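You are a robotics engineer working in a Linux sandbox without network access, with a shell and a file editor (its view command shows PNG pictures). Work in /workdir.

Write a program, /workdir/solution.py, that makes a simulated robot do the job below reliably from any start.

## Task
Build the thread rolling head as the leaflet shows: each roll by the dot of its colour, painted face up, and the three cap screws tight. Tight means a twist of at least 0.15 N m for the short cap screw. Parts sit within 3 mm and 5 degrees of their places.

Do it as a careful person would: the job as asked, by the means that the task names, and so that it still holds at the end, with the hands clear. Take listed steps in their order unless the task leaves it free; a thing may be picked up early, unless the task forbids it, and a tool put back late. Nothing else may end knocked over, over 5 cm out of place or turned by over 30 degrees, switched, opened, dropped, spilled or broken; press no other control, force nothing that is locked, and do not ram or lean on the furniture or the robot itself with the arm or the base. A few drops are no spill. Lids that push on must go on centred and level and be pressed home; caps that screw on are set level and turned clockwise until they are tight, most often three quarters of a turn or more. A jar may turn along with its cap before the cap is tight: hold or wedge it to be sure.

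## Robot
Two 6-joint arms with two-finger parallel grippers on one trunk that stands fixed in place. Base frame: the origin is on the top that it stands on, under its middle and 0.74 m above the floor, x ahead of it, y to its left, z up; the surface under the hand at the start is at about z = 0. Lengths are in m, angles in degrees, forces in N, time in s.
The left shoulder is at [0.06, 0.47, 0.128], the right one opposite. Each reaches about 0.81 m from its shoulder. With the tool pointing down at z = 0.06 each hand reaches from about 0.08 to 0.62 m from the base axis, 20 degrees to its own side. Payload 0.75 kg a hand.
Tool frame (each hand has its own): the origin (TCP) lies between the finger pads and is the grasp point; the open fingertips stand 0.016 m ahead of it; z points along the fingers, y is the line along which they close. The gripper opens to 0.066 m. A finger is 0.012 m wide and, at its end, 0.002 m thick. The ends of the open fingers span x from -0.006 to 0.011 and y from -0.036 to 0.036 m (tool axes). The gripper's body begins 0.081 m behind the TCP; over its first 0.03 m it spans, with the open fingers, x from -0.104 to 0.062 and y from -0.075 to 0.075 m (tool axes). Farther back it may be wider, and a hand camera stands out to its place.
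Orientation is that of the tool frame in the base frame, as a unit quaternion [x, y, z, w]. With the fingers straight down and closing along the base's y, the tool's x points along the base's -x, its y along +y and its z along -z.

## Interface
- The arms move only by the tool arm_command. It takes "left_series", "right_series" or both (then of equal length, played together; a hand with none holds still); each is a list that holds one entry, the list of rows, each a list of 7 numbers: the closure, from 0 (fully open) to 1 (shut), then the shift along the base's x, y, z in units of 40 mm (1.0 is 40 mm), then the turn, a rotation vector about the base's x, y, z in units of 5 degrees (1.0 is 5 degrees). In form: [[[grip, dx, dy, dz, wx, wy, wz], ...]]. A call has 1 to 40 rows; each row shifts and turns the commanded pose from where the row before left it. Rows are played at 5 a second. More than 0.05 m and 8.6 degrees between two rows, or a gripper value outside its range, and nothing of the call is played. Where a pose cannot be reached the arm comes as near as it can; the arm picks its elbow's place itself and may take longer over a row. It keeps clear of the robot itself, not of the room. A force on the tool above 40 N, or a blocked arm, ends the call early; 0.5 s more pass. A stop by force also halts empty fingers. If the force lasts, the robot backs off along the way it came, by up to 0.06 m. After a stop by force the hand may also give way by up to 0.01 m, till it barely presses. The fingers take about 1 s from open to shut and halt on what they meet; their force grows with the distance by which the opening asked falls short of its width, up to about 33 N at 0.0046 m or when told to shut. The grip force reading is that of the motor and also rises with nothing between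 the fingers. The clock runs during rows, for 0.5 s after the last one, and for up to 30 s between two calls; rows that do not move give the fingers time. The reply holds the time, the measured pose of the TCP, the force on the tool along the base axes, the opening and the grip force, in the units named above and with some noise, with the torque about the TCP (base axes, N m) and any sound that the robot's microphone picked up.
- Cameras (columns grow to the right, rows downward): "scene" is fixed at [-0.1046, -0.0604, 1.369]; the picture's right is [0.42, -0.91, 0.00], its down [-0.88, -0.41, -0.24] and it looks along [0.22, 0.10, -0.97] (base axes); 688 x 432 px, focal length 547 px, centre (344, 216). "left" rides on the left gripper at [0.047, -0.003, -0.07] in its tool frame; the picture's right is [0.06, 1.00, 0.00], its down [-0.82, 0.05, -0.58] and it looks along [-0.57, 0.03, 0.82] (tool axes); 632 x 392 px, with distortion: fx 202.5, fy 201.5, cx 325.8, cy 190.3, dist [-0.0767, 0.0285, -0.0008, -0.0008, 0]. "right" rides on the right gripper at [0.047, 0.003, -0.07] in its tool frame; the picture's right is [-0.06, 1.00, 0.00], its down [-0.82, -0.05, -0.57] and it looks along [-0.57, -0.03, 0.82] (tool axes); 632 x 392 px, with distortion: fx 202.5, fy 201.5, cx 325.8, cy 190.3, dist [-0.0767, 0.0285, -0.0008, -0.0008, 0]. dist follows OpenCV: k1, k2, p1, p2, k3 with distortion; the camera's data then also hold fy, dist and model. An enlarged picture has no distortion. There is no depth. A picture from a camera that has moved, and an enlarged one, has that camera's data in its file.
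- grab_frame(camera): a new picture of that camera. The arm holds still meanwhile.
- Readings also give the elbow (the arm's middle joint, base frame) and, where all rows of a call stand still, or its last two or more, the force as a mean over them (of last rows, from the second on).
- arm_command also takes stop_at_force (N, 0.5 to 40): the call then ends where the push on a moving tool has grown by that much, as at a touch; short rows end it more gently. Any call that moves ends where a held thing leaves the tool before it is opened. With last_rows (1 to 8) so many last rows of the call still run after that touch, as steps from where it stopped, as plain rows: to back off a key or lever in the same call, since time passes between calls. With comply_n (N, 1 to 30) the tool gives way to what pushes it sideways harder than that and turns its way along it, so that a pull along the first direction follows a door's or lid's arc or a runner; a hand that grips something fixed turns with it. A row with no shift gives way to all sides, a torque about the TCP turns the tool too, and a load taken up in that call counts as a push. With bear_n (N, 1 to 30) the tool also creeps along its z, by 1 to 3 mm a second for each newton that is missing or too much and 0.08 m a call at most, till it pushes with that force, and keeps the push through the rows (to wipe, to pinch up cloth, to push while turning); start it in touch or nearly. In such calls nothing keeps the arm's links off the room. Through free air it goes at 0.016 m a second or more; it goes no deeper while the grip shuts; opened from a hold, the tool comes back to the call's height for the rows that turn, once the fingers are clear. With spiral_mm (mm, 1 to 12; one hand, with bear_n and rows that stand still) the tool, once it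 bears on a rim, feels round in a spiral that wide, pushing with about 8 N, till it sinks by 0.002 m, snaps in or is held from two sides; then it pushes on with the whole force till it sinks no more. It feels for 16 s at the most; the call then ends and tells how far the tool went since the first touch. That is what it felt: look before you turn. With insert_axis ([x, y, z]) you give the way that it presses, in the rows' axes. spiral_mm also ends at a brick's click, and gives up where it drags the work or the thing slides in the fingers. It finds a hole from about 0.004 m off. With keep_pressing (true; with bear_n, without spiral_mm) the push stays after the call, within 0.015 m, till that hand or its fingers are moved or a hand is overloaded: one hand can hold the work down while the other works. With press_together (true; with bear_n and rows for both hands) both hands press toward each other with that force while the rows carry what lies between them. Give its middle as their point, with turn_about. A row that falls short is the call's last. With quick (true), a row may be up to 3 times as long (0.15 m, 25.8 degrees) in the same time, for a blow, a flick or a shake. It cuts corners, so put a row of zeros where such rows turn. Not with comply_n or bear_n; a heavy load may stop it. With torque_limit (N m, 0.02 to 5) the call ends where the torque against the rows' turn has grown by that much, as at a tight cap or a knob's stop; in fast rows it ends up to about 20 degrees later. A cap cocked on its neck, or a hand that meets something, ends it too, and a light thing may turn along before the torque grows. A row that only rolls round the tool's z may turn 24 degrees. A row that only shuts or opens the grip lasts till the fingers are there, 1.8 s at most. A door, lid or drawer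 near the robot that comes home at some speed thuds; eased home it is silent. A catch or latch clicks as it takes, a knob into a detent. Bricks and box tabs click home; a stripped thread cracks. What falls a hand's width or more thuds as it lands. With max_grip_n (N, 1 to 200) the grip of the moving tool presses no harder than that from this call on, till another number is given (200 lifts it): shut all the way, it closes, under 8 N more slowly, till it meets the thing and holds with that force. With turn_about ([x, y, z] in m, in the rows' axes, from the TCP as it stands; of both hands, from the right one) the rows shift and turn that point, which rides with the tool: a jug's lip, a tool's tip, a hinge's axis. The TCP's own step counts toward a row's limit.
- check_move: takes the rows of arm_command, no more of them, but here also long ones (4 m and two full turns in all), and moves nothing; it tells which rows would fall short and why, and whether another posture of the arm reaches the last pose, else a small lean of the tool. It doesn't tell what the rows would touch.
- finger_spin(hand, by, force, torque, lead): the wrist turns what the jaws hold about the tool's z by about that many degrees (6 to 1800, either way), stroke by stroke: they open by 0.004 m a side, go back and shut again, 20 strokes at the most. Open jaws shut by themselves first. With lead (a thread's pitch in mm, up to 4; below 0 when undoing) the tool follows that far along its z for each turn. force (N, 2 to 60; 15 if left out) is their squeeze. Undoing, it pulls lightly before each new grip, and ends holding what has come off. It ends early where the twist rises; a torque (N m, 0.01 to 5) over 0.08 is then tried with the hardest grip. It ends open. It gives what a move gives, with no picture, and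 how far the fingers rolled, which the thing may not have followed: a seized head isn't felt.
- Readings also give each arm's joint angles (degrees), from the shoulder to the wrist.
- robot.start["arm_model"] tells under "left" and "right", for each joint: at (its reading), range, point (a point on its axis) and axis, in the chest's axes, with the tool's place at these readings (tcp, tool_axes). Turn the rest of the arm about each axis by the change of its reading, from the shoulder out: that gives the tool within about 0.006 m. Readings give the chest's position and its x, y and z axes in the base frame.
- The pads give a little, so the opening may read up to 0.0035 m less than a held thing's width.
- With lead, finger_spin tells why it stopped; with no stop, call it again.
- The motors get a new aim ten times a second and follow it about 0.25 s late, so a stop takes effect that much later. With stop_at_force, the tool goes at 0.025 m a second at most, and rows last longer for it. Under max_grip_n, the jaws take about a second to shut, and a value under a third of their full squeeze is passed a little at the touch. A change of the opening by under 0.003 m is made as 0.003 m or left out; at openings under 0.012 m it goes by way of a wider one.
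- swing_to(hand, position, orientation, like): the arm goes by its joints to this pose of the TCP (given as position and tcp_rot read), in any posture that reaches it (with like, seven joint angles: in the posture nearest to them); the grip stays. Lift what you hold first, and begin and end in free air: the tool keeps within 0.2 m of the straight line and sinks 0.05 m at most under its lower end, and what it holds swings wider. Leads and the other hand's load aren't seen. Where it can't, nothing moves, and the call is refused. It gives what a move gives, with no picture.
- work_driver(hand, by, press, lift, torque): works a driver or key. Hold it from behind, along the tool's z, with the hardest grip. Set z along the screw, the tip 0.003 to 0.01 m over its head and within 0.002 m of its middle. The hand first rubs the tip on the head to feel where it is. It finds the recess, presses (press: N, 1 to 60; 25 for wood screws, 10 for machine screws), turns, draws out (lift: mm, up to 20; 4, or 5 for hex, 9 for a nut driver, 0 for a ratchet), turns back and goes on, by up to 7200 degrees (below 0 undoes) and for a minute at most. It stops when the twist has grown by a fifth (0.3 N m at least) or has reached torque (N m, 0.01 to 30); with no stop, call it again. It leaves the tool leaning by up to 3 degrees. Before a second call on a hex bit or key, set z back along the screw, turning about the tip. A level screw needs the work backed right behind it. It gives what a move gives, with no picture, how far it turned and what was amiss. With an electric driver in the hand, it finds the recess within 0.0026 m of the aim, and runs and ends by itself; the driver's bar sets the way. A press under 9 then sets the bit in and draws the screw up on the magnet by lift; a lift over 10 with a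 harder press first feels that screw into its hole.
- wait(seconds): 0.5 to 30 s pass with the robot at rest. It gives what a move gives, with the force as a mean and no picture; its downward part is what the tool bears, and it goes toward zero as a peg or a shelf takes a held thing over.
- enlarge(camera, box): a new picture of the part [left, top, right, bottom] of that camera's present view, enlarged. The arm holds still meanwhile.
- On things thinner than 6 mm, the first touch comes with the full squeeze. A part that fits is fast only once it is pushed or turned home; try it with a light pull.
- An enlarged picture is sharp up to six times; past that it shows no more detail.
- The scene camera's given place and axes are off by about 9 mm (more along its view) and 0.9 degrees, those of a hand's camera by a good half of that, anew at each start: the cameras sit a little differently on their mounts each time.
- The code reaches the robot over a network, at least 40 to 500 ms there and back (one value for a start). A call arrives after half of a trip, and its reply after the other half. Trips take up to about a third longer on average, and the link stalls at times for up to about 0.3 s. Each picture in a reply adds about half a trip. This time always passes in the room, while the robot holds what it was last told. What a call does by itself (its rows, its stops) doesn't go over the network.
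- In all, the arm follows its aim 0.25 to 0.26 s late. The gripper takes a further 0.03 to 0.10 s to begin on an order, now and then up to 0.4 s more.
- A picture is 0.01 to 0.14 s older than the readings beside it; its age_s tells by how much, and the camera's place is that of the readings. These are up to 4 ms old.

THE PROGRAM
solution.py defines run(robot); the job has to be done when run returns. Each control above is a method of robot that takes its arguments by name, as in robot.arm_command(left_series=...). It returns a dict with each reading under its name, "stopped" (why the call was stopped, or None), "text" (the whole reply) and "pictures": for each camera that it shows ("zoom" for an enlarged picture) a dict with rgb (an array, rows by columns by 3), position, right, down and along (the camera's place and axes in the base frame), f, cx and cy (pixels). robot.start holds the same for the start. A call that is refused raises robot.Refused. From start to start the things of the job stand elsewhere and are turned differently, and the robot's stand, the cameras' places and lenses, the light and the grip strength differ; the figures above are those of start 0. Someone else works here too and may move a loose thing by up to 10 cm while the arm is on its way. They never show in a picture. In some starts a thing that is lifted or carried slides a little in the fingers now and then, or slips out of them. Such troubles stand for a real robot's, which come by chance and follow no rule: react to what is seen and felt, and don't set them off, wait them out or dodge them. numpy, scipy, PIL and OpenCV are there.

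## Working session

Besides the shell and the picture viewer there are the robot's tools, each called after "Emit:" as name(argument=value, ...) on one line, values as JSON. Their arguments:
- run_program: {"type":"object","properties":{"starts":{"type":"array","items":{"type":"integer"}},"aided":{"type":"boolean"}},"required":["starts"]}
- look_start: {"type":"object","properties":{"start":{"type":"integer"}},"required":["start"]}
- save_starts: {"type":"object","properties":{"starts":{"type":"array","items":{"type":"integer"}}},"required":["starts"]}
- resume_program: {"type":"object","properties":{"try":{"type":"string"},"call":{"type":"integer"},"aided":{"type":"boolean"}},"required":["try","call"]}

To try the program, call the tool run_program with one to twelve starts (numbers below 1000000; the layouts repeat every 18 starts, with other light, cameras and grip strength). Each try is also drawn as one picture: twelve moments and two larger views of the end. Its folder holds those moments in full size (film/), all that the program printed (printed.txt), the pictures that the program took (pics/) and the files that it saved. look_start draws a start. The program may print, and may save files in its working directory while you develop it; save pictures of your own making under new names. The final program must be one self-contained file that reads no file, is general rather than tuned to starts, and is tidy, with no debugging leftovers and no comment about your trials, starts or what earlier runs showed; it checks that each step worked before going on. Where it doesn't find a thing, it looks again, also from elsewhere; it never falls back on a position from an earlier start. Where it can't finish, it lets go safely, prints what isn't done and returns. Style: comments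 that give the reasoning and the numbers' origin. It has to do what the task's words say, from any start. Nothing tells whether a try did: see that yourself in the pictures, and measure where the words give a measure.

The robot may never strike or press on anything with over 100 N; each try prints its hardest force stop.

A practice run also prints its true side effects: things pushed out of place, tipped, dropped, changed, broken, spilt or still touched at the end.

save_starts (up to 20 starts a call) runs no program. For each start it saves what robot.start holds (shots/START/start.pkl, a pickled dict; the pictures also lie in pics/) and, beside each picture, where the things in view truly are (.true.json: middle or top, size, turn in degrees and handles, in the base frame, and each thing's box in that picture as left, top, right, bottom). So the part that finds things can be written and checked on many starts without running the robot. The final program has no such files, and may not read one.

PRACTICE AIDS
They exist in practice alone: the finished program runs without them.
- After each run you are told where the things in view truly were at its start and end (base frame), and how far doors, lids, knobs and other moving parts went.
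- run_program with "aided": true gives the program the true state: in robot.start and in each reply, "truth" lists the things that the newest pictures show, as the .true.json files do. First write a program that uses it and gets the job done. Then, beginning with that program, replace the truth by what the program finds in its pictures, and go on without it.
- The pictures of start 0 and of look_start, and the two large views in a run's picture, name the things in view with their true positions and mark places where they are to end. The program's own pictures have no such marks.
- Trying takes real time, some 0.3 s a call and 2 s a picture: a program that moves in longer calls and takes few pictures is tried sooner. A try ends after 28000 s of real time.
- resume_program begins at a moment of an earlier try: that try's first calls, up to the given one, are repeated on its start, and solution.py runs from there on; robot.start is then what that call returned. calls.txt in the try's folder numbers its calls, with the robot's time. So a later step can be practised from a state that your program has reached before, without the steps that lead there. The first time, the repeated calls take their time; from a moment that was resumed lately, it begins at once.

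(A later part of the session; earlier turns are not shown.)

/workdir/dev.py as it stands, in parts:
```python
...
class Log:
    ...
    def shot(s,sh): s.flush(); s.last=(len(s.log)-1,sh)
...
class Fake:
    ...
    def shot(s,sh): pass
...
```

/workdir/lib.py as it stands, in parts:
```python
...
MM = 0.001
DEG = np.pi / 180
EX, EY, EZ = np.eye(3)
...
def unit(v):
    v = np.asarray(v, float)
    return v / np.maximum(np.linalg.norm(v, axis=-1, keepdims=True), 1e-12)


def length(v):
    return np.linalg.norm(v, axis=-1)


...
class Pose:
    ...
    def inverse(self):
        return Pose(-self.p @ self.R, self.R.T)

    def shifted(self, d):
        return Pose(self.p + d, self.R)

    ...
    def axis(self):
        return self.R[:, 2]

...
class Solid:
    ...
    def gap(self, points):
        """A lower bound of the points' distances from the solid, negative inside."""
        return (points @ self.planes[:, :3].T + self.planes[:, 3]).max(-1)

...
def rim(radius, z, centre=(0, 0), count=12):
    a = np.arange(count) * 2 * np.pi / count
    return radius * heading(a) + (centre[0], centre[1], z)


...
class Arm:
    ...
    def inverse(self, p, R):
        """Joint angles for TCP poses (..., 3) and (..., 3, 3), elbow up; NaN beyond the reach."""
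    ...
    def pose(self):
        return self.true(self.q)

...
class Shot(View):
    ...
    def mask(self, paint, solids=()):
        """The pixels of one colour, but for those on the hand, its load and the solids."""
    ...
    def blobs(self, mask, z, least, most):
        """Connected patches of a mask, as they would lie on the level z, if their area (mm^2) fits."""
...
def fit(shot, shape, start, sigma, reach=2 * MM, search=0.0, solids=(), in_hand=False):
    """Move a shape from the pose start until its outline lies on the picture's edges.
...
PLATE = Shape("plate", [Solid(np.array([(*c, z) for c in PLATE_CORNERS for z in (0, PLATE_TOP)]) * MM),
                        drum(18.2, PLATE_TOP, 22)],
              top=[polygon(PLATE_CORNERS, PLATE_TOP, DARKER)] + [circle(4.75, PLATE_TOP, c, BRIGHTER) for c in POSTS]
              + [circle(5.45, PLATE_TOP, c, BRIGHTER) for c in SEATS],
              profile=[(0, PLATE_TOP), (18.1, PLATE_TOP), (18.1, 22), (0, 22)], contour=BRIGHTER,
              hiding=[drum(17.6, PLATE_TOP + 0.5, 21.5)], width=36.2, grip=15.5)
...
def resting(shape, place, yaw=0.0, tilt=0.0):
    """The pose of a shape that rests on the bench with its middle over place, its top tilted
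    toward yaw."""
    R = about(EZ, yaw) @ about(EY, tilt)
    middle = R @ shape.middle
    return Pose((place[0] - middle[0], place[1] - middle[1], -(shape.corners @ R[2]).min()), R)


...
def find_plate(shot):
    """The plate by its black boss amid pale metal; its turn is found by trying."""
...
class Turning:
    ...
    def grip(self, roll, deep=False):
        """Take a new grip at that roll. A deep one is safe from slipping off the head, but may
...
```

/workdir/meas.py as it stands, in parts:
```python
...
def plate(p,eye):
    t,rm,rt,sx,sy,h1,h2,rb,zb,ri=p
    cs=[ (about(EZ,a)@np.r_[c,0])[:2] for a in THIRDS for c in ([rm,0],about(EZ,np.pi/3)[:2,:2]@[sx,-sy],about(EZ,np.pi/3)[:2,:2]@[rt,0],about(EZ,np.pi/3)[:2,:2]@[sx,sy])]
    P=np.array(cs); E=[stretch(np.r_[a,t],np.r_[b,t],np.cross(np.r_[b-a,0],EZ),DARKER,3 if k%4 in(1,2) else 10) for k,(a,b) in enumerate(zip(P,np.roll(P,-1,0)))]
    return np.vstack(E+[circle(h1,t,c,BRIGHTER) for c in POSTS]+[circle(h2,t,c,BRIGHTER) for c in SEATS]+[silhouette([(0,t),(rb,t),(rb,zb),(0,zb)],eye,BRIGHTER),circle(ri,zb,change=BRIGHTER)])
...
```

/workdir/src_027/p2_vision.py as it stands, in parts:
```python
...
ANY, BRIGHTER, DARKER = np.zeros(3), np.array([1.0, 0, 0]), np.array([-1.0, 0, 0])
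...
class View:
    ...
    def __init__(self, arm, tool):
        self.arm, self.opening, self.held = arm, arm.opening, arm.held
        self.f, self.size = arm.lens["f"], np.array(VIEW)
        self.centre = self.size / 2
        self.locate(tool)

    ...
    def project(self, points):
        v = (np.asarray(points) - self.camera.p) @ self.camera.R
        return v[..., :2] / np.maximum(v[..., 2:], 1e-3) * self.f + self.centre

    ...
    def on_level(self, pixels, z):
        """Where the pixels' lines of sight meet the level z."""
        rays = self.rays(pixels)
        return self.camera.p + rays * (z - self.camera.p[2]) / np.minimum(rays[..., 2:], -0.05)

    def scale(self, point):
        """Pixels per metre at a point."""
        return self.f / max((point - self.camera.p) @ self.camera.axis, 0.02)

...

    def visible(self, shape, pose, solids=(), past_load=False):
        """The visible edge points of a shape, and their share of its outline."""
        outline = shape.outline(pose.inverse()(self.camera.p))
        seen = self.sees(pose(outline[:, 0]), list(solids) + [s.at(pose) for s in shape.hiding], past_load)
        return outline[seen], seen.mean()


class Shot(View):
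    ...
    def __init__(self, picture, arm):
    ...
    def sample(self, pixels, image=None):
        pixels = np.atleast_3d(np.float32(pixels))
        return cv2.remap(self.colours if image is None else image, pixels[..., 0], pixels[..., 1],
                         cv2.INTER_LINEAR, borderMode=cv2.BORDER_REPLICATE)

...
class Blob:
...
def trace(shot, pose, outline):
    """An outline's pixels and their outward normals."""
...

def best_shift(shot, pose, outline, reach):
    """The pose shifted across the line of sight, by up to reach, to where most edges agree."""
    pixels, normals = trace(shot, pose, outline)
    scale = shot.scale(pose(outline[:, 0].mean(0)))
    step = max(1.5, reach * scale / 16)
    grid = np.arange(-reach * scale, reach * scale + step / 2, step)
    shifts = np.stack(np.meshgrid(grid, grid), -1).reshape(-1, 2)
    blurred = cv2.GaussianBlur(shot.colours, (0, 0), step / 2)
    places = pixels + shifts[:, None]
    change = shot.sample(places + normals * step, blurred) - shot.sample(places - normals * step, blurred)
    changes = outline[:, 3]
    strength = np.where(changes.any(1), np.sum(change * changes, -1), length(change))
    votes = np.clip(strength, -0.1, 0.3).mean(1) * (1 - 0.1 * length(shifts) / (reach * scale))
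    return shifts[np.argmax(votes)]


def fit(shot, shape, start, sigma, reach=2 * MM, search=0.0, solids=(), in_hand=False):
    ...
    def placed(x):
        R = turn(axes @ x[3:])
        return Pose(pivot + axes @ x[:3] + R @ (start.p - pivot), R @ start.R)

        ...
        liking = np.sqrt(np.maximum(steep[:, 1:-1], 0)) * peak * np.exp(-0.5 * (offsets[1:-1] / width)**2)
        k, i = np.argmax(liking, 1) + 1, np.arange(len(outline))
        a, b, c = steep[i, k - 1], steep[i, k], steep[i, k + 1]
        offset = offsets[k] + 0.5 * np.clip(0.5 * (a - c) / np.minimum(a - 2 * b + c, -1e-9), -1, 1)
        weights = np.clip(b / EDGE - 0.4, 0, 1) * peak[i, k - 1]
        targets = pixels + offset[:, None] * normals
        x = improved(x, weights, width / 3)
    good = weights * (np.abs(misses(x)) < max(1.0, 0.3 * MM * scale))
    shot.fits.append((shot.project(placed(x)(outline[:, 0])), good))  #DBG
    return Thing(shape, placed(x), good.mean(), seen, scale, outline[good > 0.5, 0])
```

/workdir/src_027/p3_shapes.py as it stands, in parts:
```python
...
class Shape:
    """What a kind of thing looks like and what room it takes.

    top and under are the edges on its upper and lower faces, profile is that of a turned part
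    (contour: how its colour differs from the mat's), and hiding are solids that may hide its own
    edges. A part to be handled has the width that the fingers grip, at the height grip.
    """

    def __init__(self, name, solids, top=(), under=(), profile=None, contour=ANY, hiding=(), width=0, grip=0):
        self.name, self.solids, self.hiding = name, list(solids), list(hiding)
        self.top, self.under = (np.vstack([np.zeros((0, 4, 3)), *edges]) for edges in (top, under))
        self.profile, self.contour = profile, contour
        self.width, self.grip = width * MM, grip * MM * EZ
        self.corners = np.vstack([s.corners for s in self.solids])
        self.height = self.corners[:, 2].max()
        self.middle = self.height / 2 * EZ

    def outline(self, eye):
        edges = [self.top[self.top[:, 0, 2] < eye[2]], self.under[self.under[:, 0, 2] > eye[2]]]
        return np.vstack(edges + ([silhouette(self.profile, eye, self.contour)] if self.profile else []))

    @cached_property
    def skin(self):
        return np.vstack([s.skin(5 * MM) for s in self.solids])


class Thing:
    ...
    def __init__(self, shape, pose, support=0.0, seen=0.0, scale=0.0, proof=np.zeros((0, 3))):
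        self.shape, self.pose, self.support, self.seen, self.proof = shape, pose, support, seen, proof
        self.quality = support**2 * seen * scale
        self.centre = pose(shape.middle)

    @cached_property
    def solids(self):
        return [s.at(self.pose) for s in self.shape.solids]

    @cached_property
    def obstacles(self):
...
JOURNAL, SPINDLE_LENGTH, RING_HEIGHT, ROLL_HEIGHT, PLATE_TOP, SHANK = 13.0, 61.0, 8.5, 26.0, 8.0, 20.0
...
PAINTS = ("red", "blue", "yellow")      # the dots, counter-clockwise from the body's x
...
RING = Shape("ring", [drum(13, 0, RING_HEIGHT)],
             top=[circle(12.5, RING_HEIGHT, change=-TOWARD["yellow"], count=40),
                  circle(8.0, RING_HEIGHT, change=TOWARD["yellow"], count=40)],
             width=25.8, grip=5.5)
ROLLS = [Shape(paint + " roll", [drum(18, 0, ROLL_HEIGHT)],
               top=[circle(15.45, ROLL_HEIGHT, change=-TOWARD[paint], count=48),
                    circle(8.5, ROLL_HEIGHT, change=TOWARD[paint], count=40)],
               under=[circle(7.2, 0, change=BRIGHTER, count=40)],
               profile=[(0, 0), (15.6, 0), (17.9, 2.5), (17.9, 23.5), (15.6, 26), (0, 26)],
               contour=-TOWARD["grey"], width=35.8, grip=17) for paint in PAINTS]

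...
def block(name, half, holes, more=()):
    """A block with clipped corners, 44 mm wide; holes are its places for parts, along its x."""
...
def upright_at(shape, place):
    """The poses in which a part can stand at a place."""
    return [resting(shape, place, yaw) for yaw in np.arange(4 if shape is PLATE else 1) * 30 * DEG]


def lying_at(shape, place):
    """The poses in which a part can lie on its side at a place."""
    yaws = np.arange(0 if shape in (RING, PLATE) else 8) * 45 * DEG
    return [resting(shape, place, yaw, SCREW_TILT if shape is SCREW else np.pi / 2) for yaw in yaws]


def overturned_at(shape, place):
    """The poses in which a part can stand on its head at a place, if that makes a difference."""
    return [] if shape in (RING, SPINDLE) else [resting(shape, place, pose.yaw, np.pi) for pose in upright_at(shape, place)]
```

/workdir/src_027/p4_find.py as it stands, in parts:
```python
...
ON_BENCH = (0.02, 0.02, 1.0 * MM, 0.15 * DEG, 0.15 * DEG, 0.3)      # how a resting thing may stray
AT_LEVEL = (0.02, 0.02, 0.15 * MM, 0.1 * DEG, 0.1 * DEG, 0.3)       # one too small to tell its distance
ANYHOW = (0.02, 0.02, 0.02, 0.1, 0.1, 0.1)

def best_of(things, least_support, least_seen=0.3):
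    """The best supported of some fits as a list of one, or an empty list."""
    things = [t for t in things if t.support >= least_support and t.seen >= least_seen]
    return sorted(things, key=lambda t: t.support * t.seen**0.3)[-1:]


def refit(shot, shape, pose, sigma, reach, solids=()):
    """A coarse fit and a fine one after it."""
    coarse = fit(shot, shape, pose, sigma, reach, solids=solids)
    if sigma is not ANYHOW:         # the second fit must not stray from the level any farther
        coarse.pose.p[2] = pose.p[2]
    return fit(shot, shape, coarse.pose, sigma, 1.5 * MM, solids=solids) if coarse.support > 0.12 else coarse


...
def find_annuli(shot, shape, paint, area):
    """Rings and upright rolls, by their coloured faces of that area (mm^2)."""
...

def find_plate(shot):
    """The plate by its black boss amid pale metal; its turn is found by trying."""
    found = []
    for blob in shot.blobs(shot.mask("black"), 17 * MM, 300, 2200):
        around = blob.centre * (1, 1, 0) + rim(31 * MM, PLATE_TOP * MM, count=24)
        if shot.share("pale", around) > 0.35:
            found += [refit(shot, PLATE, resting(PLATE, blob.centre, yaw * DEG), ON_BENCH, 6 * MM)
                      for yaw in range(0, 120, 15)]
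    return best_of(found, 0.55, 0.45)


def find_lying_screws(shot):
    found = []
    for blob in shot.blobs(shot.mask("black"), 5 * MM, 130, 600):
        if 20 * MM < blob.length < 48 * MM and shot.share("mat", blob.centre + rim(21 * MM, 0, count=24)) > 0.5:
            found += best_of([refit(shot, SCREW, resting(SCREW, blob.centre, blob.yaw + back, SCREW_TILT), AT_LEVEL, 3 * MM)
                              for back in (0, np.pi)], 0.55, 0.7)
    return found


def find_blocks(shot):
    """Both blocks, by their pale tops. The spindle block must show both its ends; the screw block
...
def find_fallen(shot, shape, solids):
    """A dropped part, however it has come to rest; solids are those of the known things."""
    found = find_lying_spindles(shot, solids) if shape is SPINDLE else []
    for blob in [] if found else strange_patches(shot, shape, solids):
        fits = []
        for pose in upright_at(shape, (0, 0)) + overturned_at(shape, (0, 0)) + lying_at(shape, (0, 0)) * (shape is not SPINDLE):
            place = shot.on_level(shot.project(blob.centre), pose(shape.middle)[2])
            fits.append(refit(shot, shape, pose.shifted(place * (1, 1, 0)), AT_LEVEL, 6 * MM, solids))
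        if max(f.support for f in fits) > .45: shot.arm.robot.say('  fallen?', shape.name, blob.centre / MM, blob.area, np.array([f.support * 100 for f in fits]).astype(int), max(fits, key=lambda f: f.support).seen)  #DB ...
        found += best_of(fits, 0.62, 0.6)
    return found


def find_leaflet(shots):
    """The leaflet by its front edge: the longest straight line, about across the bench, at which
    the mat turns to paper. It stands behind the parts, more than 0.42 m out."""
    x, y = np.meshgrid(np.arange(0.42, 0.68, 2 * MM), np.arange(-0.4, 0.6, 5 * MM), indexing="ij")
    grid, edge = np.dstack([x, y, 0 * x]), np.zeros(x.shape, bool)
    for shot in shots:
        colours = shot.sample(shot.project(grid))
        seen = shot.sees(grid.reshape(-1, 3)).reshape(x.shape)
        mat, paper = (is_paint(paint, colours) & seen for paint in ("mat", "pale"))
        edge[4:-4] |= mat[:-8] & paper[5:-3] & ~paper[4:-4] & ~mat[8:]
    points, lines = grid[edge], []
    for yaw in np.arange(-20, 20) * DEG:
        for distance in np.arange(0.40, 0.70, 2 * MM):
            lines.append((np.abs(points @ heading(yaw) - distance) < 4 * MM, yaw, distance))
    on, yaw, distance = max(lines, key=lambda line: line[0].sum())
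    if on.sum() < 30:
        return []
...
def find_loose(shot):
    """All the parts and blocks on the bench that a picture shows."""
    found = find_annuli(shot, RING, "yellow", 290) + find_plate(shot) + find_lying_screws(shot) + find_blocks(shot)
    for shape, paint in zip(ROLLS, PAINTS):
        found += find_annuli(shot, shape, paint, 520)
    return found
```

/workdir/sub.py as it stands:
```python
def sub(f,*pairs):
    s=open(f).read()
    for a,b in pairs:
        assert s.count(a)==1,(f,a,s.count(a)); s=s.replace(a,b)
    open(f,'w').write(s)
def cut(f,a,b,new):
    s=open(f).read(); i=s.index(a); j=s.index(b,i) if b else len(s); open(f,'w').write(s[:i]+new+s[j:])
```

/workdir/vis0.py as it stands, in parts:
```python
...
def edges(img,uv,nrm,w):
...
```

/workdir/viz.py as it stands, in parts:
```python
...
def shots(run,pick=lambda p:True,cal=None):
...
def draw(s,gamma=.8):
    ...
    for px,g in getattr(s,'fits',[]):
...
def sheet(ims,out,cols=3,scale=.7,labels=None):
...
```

```bash
cd /workdir; for r in runs/027_*; do echo -n "${r:14} "; grep -E "  pull |\] tighten" $r/say.txt | python3 -c "
import sys,re
o=''
for l in sys.stdin:
    if 'tighten' in l: o+=' | '+l.split()[4][0]+':'; continue
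    m=re.search(r'pull \d+ \[(.*?)\] (\S+) \[.*?\] (\S+) \[(.*)\]',l); y=re.findall(r'(-?\d+\.\d+)',m[4])
    o+=' %d(%s)'%(max(map(int,m[1].split(','))), y[0][:-2] if y else '?'); F=m[3]
print('F',F,o)"; done
```

```text
60 F 33.1  | l: 24(-88) 26(-90) 27(-90) | l: 27(-43) 23(-44) 26(-45) | l: 27(6) 27(5) 26(4)
61 F 30.0  | l: 25(-87) 26(-88) 27(-89) | l: 28(-90) 27(-91) | l: 24(-28) 26(-29) 27(-30)
62 F 30.8  | l: 28(-67) 31(-69) | l: 27(-94) 25(-95) 24(-96) | l: 22(25) 25(23) 26(22)
63 F 32.7  | l: 29(-85) 27(-87) | l: 29(-12) 25(-13) 30(-15) | r: 30(-42) 21(-43) 26(-44)
64 F 32.9  | l: 31(21) 27(20) | l: 30(-148) 30(-149) | l: 25(-76) 26(-77) 30(-79)
65 F 33.1  | l: 26(-40) 22(-41) 27(-42) | l: 19(33) 18(32) 22(31) 23(30) 23(30) | l: 26(5) 27(4) 28(3)
66 F 33.0  | l: 26(-49) 28(-50) 27(-51) | l: 26(-72) 25(-73) 25(-75) | l: 27(3) 24(2) 27(1)
67 F 29.7  | l: 27(-83) 20(-85) 22(-86) 27(-87) | l: | l: 23(-71) 21(-72) 27(-73) | l: 21(106) 25(105) 26(104)
68 F 27.1  | l: 24(-4) 24(-5) 23(-6) | l: 26(-19) 21(-20) 22(-21) 26(-22) | l: 18(-68) 23(-69) 21(-70) 22(-71) 23(-71)
69 F 23.3  | l: 19(-85) 16(-87) 19(-88) 18(-88) 20(-89) 19(-89) 18(-90) 17(-90) | l: 19(45) 22(44) 20(43) 17(42) 18(42) 20(41) | l: 16(-57) 16(-58) 17(-59) 18(-60) 22(-61) 16(-61) 19(-62) 17(-62) 17(-62) 18(-63)
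70 F 32.6  | l: 28(-95) 17(-96) 23(-97) 27(-98) | l: 29(-64) 26(-65) 25(-66) | l: 27(-38) 27(-40) 30(-41)
71 F 28.4  | l: 20(-94) 22(-95) 25(-96) 30(-97) | l: 23(58) 19(56) 20(55) 21(54) 22(54) | l: 22(-21) 23(-22) 24(-23) 22(-24)
```

```bash
cd /workdir; ls v | head -80 | tr '\n' ' '; echo; grep -E "  pull " runs/027_start69/say.txt | cut -c1-150 | head -30
```

```text
a.png b.png cal.pkl cal2.pkl cal3.pkl cals.pkl hs.npy ln.pkl sc0.png sc1.png sc2.png 
[606 1148s]   pull 6 [-5, -5, 8, 12, 19, 15] 0.6 [ 0.3 -0.3  0. ] 23.9 [(71, -85.0)]
[613 1158s]   pull 4 [5, 16, 14, 15] 0.9 [-0.3  0.6  0.1] 23.8 [(71, -87.0)]
[619 1166s]   pull 3 [17, 19, 16] 0.8 [ 0.1 -0.1 -0.3] 23.5 [(71, -88.0)]
[625 1175s]   pull 3 [13, 18, 12] 0.7 [ 0.5 -1.1 -0. ] 23.5 [(71, -88.0)]
[633 1187s]   pull 3 [13, 12, 20] 0.7 [ 0.7 -1.1  0. ] 24.1 [(71, -89.0)]
[639 1195s]   pull 3 [5, 19, 15] 0.8 [-1.   0.5  0. ] 23.6 [(71, -89.0)]
[645 1204s]   pull 3 [8, 18, 17] 0.8 [-0.5  0.3  0. ] 23.7 [(71, -90.0)]
[651 1212s]   pull 3 [6, 17, 16] 0.8 [ 0.7 -0.7 -0.2] 24.1 [(71, -90.0)]
[769 1458s]   pull 16 [4, 4, 7, 19, 19, 16] 0.7 [-0.6 -0.4 -0. ] 24.0 [(71, 45.0)]
[775 1466s]   pull 3 [5, 22, 15] 0.8 [-0.7 -1.1  0. ] 24.0 [(71, 44.0)]
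[781 1474s]   pull 3 [6, 20, 16] 0.6 [-0.1  0.7  0. ] 24.1 [(71, 43.0)]
[788 1484s]   pull 4 [0, 16, 17, 12] 0.9 [-0.2  0.3 -0.1] 23.8 [(71, 42.0)]
[794 1492s]   pull 3 [16, 15, 18] 0.9 [-0.6 -0.6 -0.6] 23.8 [(71, 42.0)]
[801 1502s]   pull 3 [9, 20, 18] 0.6 [-0.2 -0.5 -0.2] 23.8 [(71, 41.0)]
[910 1738s]   pull 4 [10, 16, 15, 16] 0.6 [ 0.7 -0.4 -0.2] 24.3 [(71, -57.0)]
[916 1746s]   pull 3 [10, 16, 13] 0.8 [-0.3  0.   0.2] 24.0 [(71, -58.0)]
[924 1759s]   pull 3 [13, 17, 13] 0.7 [ 0.3  0.3 -0. ] 23.9 [(71, -59.0)]
[930 1767s]   pull 3 [9, 13, 18] 0.7 [-0.4  0.1 -0.1] 24.2 [(71, -60.0)]
[936 1776s]   pull 3 [16, 18, 22] 0.7 [ 0.4 -0.4 -0. ] 23.7 [(71, -61.0)]
[942 1784s]   pull 3 [9, 15, 16] 0.7 [-0.1  0.1 -0.1] 23.5 [(71, -61.0)]
[948 1792s]   pull 3 [9, 19, 15] 0.7 [-0.4  0.3  0.2] 23.4 [(71, -62.0)]
[954 1800s]   pull 3 [2, 13, 17] 0.7 [ 0.4 -0.4 -0.2] 24.0 [(71, -62.0)]
[962 1812s]   pull 3 [3, 15, 17] 0.6 [-0.3  0.2  0.1] 24.1 [(71, -62.0)]
[968 1821s]   pull 3 [2, 15, 18] 0.6 [-0.5 -0.   0.1] 23.3 [(71, -63.0)]
```

```bash
cd /workdir; for r in runs/024_*; do echo $r; grep -E "DROP|TROUBLE [^d]" $r/say.txt | cut -c1-210 | awk '{k=$3" "$4" "$5" "$6" "$7; if(k!=p)print; p=k}' | head -9; done
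```

```text
runs/024_start36
[117 189s] DROP spindle 7 8 [338.   11.7 145.8] [([0.288, 0.062, 0.052], 0), ([0.328, 0.089, 0.052], 0), ([0.36, 0.014, 0.007], 90)]
[153 232s] TROUBLE no way was found to bring the spindle to the head
runs/024_start37
[91 136s] DROP spindle 11 15 [160.4 268.6 117.6] [([0.347, 0.21, 0.036], 0), ([0.196, 0.236, 0.065], 0), ([0.228, 0.262, 0.052], 0)]
[224 283s] TROUBLE no spindle is to be seen
runs/024_start38
[83 152s] DROP spindle 6 11 [218.  155.1  94. ] [([0.317, 0.24, 0.036], 0), ([0.218, 0.156, 0.007], 90), ([0.299, 0.154, 0.036], 0)]
[239 430s] DROP ring 8 15 [174.8 112.1 121. ] [([0.255, 0.496, 0.004], 0), ([0.229, 0.078, 0.038], 0), ([0.173, 0.14, 0.004], 0)]
[351 630s] DROP blue roll 6 7 [138.3  22.6 132.9] [([0.195, 0.043, 0.052], 0), ([0.182, 0.09, 0.056], 0), ([0.182, 0.089, 0.052], 178), ([0.333, -0.299, 0.013], 0), ([0.229, 0.078, 0.052], 0), ([0.135, 0.008, 0
[442 788s] DROP plate 12 20 [344.6 135.6 125. ] [([0.379, 0.188, 0.02], 15)]
[485 851s] TROUBLE the plate is not where it was
runs/024_start39
[128 250s] DROP spindle 12 13 [188.3  90.7 104.5] [([0.169, 0.178, 0.052], 0), ([0.214, 0.102, 0.007], 90), ([0.217, 0.186, 0.052], 0)]
[165 307s] TROUBLE no way was found to bring the spindle to the head
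runs/024_start40
[91 143s] DROP spindle 4 14 [405.5  95.5  85.7] [([0.192, 0.108, 0.052], 0), ([0.382, 0.168, 0.007], 90), ([0.457, 0.089, 0.036], 0)]
[185 287s] DROP ring 3 12 [238.9 201.1  89.3] [([0.31, 0.226, 0.004], 0), ([0.1, 0.145, 0.004], 0), ([0.231, 0.233, 0.004], 0)]
[321 500s] TROUBLE the left arm was stopped: stopped in row 6 (left hand): the held thing left the tool; the commanded pose is now the measured one
[362 556s] DROP blue roll 10 11 [302.4 112.3 135. ] [([0.192, 0.109, 0.052], 2), ([0.236, 0.087, 0.056], 0), ([0.232, 0.136, 0.052], 180), ([0.191, -0.268, 0.013], 0), ([0.236, 0.087, 0.052], 1), ([0.375, 0.156
[426 645s] TROUBLE the right arm was stopped: stopped in row 6 (right hand): the held thing left the tool; the commanded pose is now the measured one
[491 745s] DROP plate 4 18 [368.4 279.4  74.2] [([0.378, 0.319, 0.011], 0)]
[556 842s] DROP screw 25 28 [175.8  85.3 135.1] [([0.227, -0.017, 0.005], 80), ([0.219, 0.085, 0.084], 74), ([0.479, -0.135, 0.005], 81)]
[713 1034s] TROUBLE the screw catches on its way down
[844 1198s] TROUBLE the screw is not seated on the head
runs/024_start41
runs/024_start42
[116 199s] DROP spindle 7 16 [347.  103.6 147.9] [([0.31, 0.085, 0.052], 0), ([0.264, 0.069, 0.052], 0), ([0.373, 0.162, 0.007], 90)]
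[227 389s] DROP ring 9 12 [357.1  53.5 144.2] [([0.394, 0.085, 0.004], 0), ([0.264, 0.068, 0.038], 0), ([0.215, 0.334, 0.004], 0)]
[314 532s] DROP red roll 4 6 [230.6  23.2 124.3] [([0.311, 0.085, 0.052], 3), ([0.207, 0.037, 0.013], 0), ([0.264, 0.068, 0.052], 0), ([0.286, -0.134, 0.013], 0), ([0.301, 0.038, 0.052], 0), ([0.264, -0.061, 0.
[423 717s] DROP plate 16 18 [330.6  66.5 167. ] [([0.366, 0.156, 0.013], 169)]
[532 841s] TROUBLE no plate is to be seen
runs/024_start43
[70 111s] DROP spindle 4 15 [341.  167.9 110.9] [([0.368, 0.191, 0.007], 90), ([0.389, 0.07, 0.036], 0), ([0.395, 0.026, 0.036], 0)]
[200 340s] DROP ring 7 17 [261.9 143.2 119.9] [([0.201, 0.134, 0.004], 0), ([0.244, 0.064, 0.004], 0), ([0.263, 0.091, 0.004], 0)]
[286 482s] TROUBLE the fingers missed the ring
[419 721s] DROP yellow roll 4 12 [229.5  91.3 102.5] [([0.111, 0.276, 0.052], 1), ([0.157, 0.293, 0.056], 0), ([0.149, 0.245, 0.052], 0), ([0.259, 0.064, 0.013], 0), ([0.157, 0.293, 0.052], 0), ([0.111, 0.276, 
[485 823s] DROP plate 3 10 [266.2 256.5  98.2] [([0.306, 0.269, 0.011], 0)]
[564 960s] DROP screw 13 17 [108.4 235.7 137. ] [([0.197, -0.121, 0.005], 81), ([0.07, 0.217, 0.005], 81), ([0.247, -0.248, 0.005], 81)]
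[674 1164s] TROUBLE no way was found to bring the screw to the head
```

```bash
cd /workdir; cat > tp.py <<'E'
from viz import *
import time
run='runs/024_start38'
lg,notes,A,S=shots(run,lambda p:443<p['i']<490)
T=[t for l in lg[443:490] for t in l[2].get('truth') or [] if 'plate' in t['name']][-1]; print(T['centre'],T['yaw'],T['tilt'])
ims=[];lab=[]
LOOSE=(0.02,0.02,0.02,0.3,0.3,0.3)
for s in S:
    f=find_plate(s); bl=[b for b in s.blobs(s.mask('black'),17*MM,300,2200) if length(b.centre[:2]-np.array(T['centre'][:2])+.009)<.04]
    if not bl: continue
    b=bl[0]; t0=time.time(); fits=[]
    for yaw in range(0,120,15):
        p=resting(PLATE,b.centre,yaw*DEG); g=fit(s,PLATE,p,LOOSE,8*MM); g=fit(s,PLATE,g.pose,LOOSE,4*MM); g=fit(s,PLATE,g.pose,LOOSE,1.5*MM); fits.append(g)
    g=max(fits,key=lambda g:g.support)
    print(s.p['i'],[(round(x.support,2),(x.centre/MM).round()) for x in f],'|',[int(x.support*100) for x in fits],round(g.seen,2),(g.centre/MM).round(1),g.pose.axis.round(2),round(time.time()-t0,2))
    s.fits=[]; fit(s,PLATE,g.pose,LOOSE,1.5*MM); ims.append(draw(s)); lab.append(s.p['i'])
sheet(ims[-6:],'v/a.png',3,.6,lab[-6:])
E
python3 tp.py
```

```text
[0.379, 0.188, 0.02] -25.0 15
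449 [] | [98, 98, 34, 41, 38, 41, 42, 35] 0.84 [378.8 174.   21.7] [ 0.26 -0.03  0.97] 0.14
450 [] | [98, 98, 35, 43, 40, 35, 42, 35] 0.84 [378.8 174.1  22. ] [ 0.26 -0.03  0.96] 0.15
453 [] | [98, 98, 38, 40, 37, 40, 42, 38] 0.97 [378.5 174.   20.9] [ 0.26 -0.03  0.96] 0.14
454 [] | [98, 98, 36, 39, 37, 41, 41, 39] 0.97 [378.8 173.8  20.6] [ 0.26 -0.03  0.97] 0.15
457 [] | [99, 99, 40, 43, 38, 42, 47, 44] 0.95 [378.7 173.6  20.9] [ 0.26 -0.02  0.97] 0.15
458 [] | [99, 98, 40, 41, 42, 43, 46, 42] 0.95 [378.7 173.7  21.1] [ 0.26 -0.03  0.97] 0.15
464 [] | [38, 28, 25, 21, 27, 26, 26, 25] 0.7 [379.1 173.4  12.2] [0.06 0.11 0.99] 0.14
468 [] | [96, 27, 44, 39, 38, 41, 39, 96] 0.98 [379.3 174.2  19.5] [ 0.26 -0.03  0.97] 0.14
482 [(np.float64(0.66), array([377., 175.,  12.]))] | [100, 100, 36, 38, 34, 33, 38, 38] 0.85 [379.4 174.1  21.4] [ 0.26 -0.03  0.96] 0.14
483 [(np.float64(0.66), array([377., 175.,  12.]))] | [100, 100, 34, 34, 33, 34, 40, 39] 0.85 [379.4 174.2  21.5] [ 0.26 -0.03  0.97] 0.15
485 [] | [76, 75, 20, 29, 27, 18, 33, 21] 0.97 [378.9 174.4  20.8] [ 0.25 -0.02  0.97] 0.18
```

View /workdir/v/a.png

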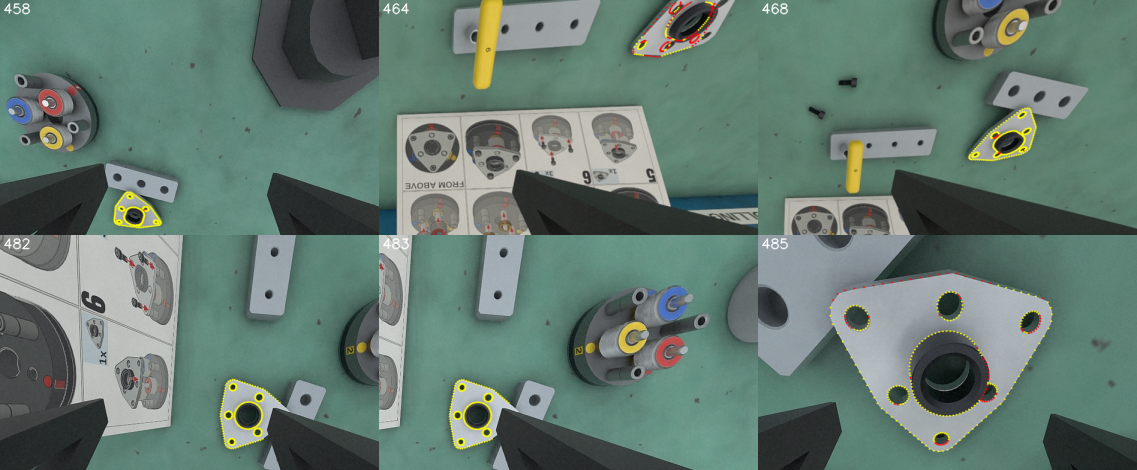

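```bash
cd /workdir; cat > e1.py <<'E'
from sub import *
# ---- vision
sub('src/p2_vision.py',
('''def best_shift(shot, pose, outline, reach):
    """The pose shifted across the line of sight, by up to reach, to where most edges agree."""
''','''def votes(shot, places, normals, changes, step):
    """How well the picture's edges, give or take step pixels, agree with each of many placings
    (n, m, 2) of an outline."""
    blurred = cv2.GaussianBlur(shot.colours, (0, 0), step / 2)
    change = shot.sample(places + normals * step, blurred) - shot.sample(places - normals * step, blurred)
    strength = np.where(changes.any(1), np.sum(change * changes, -1), length(change))
    return np.clip(strength, -0.1, 0.3).mean(1)


def best_shift(shot, pose, outline, reach):
    """The shift in the picture, by up to reach, at which most edges agree with an outline."""
'''),
('''    blurred = cv2.GaussianBlur(shot.colours, (0, 0), step / 2)
    places = pixels + shifts[:, None]
    change = shot.sample(places + normals * step, blurred) - shot.sample(places - normals * step, blurred)
    changes = outline[:, 3]
    strength = np.where(changes.any(1), np.sum(change * changes, -1), length(change))
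    votes = np.clip(strength, -0.1, 0.3).mean(1) * (1 - 0.1 * length(shifts) / (reach * scale))
    return shifts[np.argmax(votes)]
''','''    nearness = 1 - 0.1 * length(shifts) / (reach * scale)
    return shifts[np.argmax(votes(shot, pixels + shifts[:, None], normals, outline[:, 3], step) * nearness)]


def painted_right(shot, shape, pose, solids, in_hand):
    """Whether the end that a roll shows has its paint if it is the top, and none if it is not."""
    top = pose.inverse()(shot.camera.p)[2] > shape.middle[2]
    if not shape.paint or not shot.sees_end(pose):
        return True
    share = shot.share(shape.paint, pose(rim(shape.width / 3, shape.height * top)), solids, in_hand)
    return not (share < 0.25 if top else share > 0.25)
'''),
('''    shot.fits.append((shot.project(placed(x)(outline[:, 0])), good))  #DBG
''','''    good *= painted_right(shot, shape, placed(x), solids, in_hand)
    shot.fits.append((shot.project(placed(x)(outline[:, 0])), good))  #DBG
'''),
('''    def visible(self, shape, pose,''','''    def sees_end(self, pose):
        """Whether the camera looks at a turned part from well off its side."""
        return abs(unit(self.camera.p - pose.p) @ pose.axis) > 0.35

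    def visible(self, shape, pose,'''))
sub('src/p3_shapes.py',
('''    edges. A part to be handled has the width that the fingers grip, at the height grip.
''','''    edges. A part to be handled has the width that the fingers grip, at the height grip. paint is
    the colour of a roll's top.
'''),
('''    def __init__(self, name, solids, top=(), under=(), profile=None, contour=ANY, hiding=(), width=0, grip=0):
''','''    def __init__(self, name, solids, top=(), under=(), profile=None, contour=ANY, hiding=(), width=0, grip=0,
                 paint=None):
'''),
('self.profile, self.contour = profile, contour','self.profile, self.contour, self.paint = profile, contour, paint'),
('width=35.8, grip=17) for','width=35.8, grip=17, paint=paint) for'),
('''def lying_at(shape, place):
    """The poses in which a part can lie on its side at a place."""
    yaws = np.arange(0 if shape in (RING, PLATE) else 8) * 45 * DEG
''','''def lying_at(shape, place, step=45 * DEG):
    """The poses in which a part can lie on its side at a place."""
    yaws = [] if shape in (RING, PLATE) else np.arange(0, 359 * DEG, step)
'''),
('''        self.centre = pose(shape.middle)

''','''        self.centre = pose(shape.middle)

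    @cached_property
    def corners(self):
        return self.pose(self.shape.corners)

'''))
cut('src/p4_find.py','def find_plate(shot):','def find_lying_screws','''def find_plate(shot):
    """The plate by its black boss amid pale metal; its turn is found by trying. It is big enough to
    show its own height and tilt, so it is also found where it has dropped onto something."""
    found = []
    for blob in shot.blobs(shot.mask("black"), 17 * MM, 300, 2200):
        if shot.share("pale", blob.centre * (1, 1, 0) + rim(31 * MM, PLATE_TOP * MM, count=24)) < 0.35:
            continue
        starts = [resting(PLATE, blob.centre, yaw * DEG) for yaw in range(0, 120, 15)]
        fits = best_of([refit(shot, PLATE, pose, ON_BENCH, 6 * MM) for pose in starts], 0.55, 0.45)
        if not best_of(fits, 0.85):
            raised = shot.on_level(shot.project(blob.centre), 90 * MM) - blob.centre
            free = [refit(shot, PLATE, pose.shifted(up), ANYHOW, 8 * MM) for pose in starts for up in (0 * EZ, raised)]
            fits += [plate for plate in best_of(free, 0.75, 0.45) if plate.centre[2] > 14 * MM]
        found += fits
    return best_of(found, 0.55, 0.45)


''')
sub('src/p4_find.py',
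('ANYHOW = (0.02, 0.02, 0.02, 0.1, 0.1, 0.1)','ON_LEDGE = (0.02, 0.02, 0.5 * MM, 2 * DEG, 2 * DEG, 0.3)            # it may dip into a hole there\nANYHOW = (0.02, 0.02, 0.02, 0.2, 0.2, 0.2)'),
('''        found += best_of(fits, 0.62, 0.6)
    return found
''','''        found += best_of(fits, 0.62, 0.6)
    return [thing for thing in found if not shape.paint or shot.sees_end(thing.pose)]


def find_perched(shot, shape, ledge, solids):
    """A dropped part on a raised face, given as a grid of points. Colours do not tell it from such
    a ground, so each way of resting is tried at every point."""
    middle, fits = ledge.mean(0), []
    for pose in upright_at(shape, (0, 0)) + overturned_at(shape, (0, 0)) + lying_at(shape, (0, 0), 10 * DEG):
        outline = shape.outline(pose.shifted(middle).inverse()(shot.camera.p))
        _, normals = trace(shot, pose.shifted(middle), outline)
        places = shot.project(pose(outline[:, 0]) + ledge[:, None])
        scores = votes(shot, places, normals, outline[:, 3], max(1.5, 1.5 * MM * shot.scale(middle)))
        for place in ledge[np.argsort(-scores)[:3]]:
            if min(solid.gap(pose(shape.skin) + place).min() for solid in solids) > -2.5 * MM:
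                fits.append(refit(shot, shape, pose.shifted(place), ON_LEDGE, 3 * MM, solids))
                break
    if fits: f = max(fits, key=lambda f: f.support * (f.seen > .5)); shot.arm.robot.say('  perched?', shape.name, f.support, f.seen, f.centre / MM, f.pose.axis)  #DBG
    return [thing for thing in best_of(fits, 0.62, 0.5) if not shape.paint or shot.sees_end(thing.pose)]
'''),
('''    """All the parts and blocks on the bench that a picture shows."""
    found = find_annuli(shot, RING, "yellow", 290) + find_plate(shot) + find_lying_screws(shot) + find_blocks(shot)
    for shape, paint in zip(ROLLS, PAINTS):
        found += find_annuli(shot, shape, paint, 520)
''','''    """The parts on the bench that a picture shows, but for those that stand in a block."""
    found = find_annuli(shot, RING, "yellow", 290) + find_plate(shot) + find_lying_screws(shot)
    for shape in ROLLS:
        found += find_annuli(shot, shape, shape.paint, 520)
'''))
E
python3 e1.py; cat sub.py; ./build.sh m_job.py; grep -n "ANYHOW" src/*.py
```

```text
def sub(f,*pairs):
    s=open(f).read()
    for a,b in pairs:
        assert s.count(a)==1,(f,a,s.count(a)); s=s.replace(a,b)
    open(f,'w').write(s)
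def cut(f,a,b,new):
    s=open(f).read(); i=s.index(a); j=s.index(b,i) if b else len(s); open(f,'w').write(s[:i]+new+s[j:])
src/p4_find.py:9:ANYHOW = (0.02, 0.02, 0.02, 0.2, 0.2, 0.2)
src/p4_find.py:21:    if sigma is not ANYHOW:         # the second fit must not stray from the level any farther
src/p4_find.py:45:            found.append(refit(shot, shape, pose, ON_BENCH if shot.arm.calibrated else ANYHOW, 5 * MM))
src/p4_find.py:71:            free = [refit(shot, PLATE, pose.shifted(up), ANYHOW, 8 * MM) for pose in starts for up in (0 * EZ, raised)]
```

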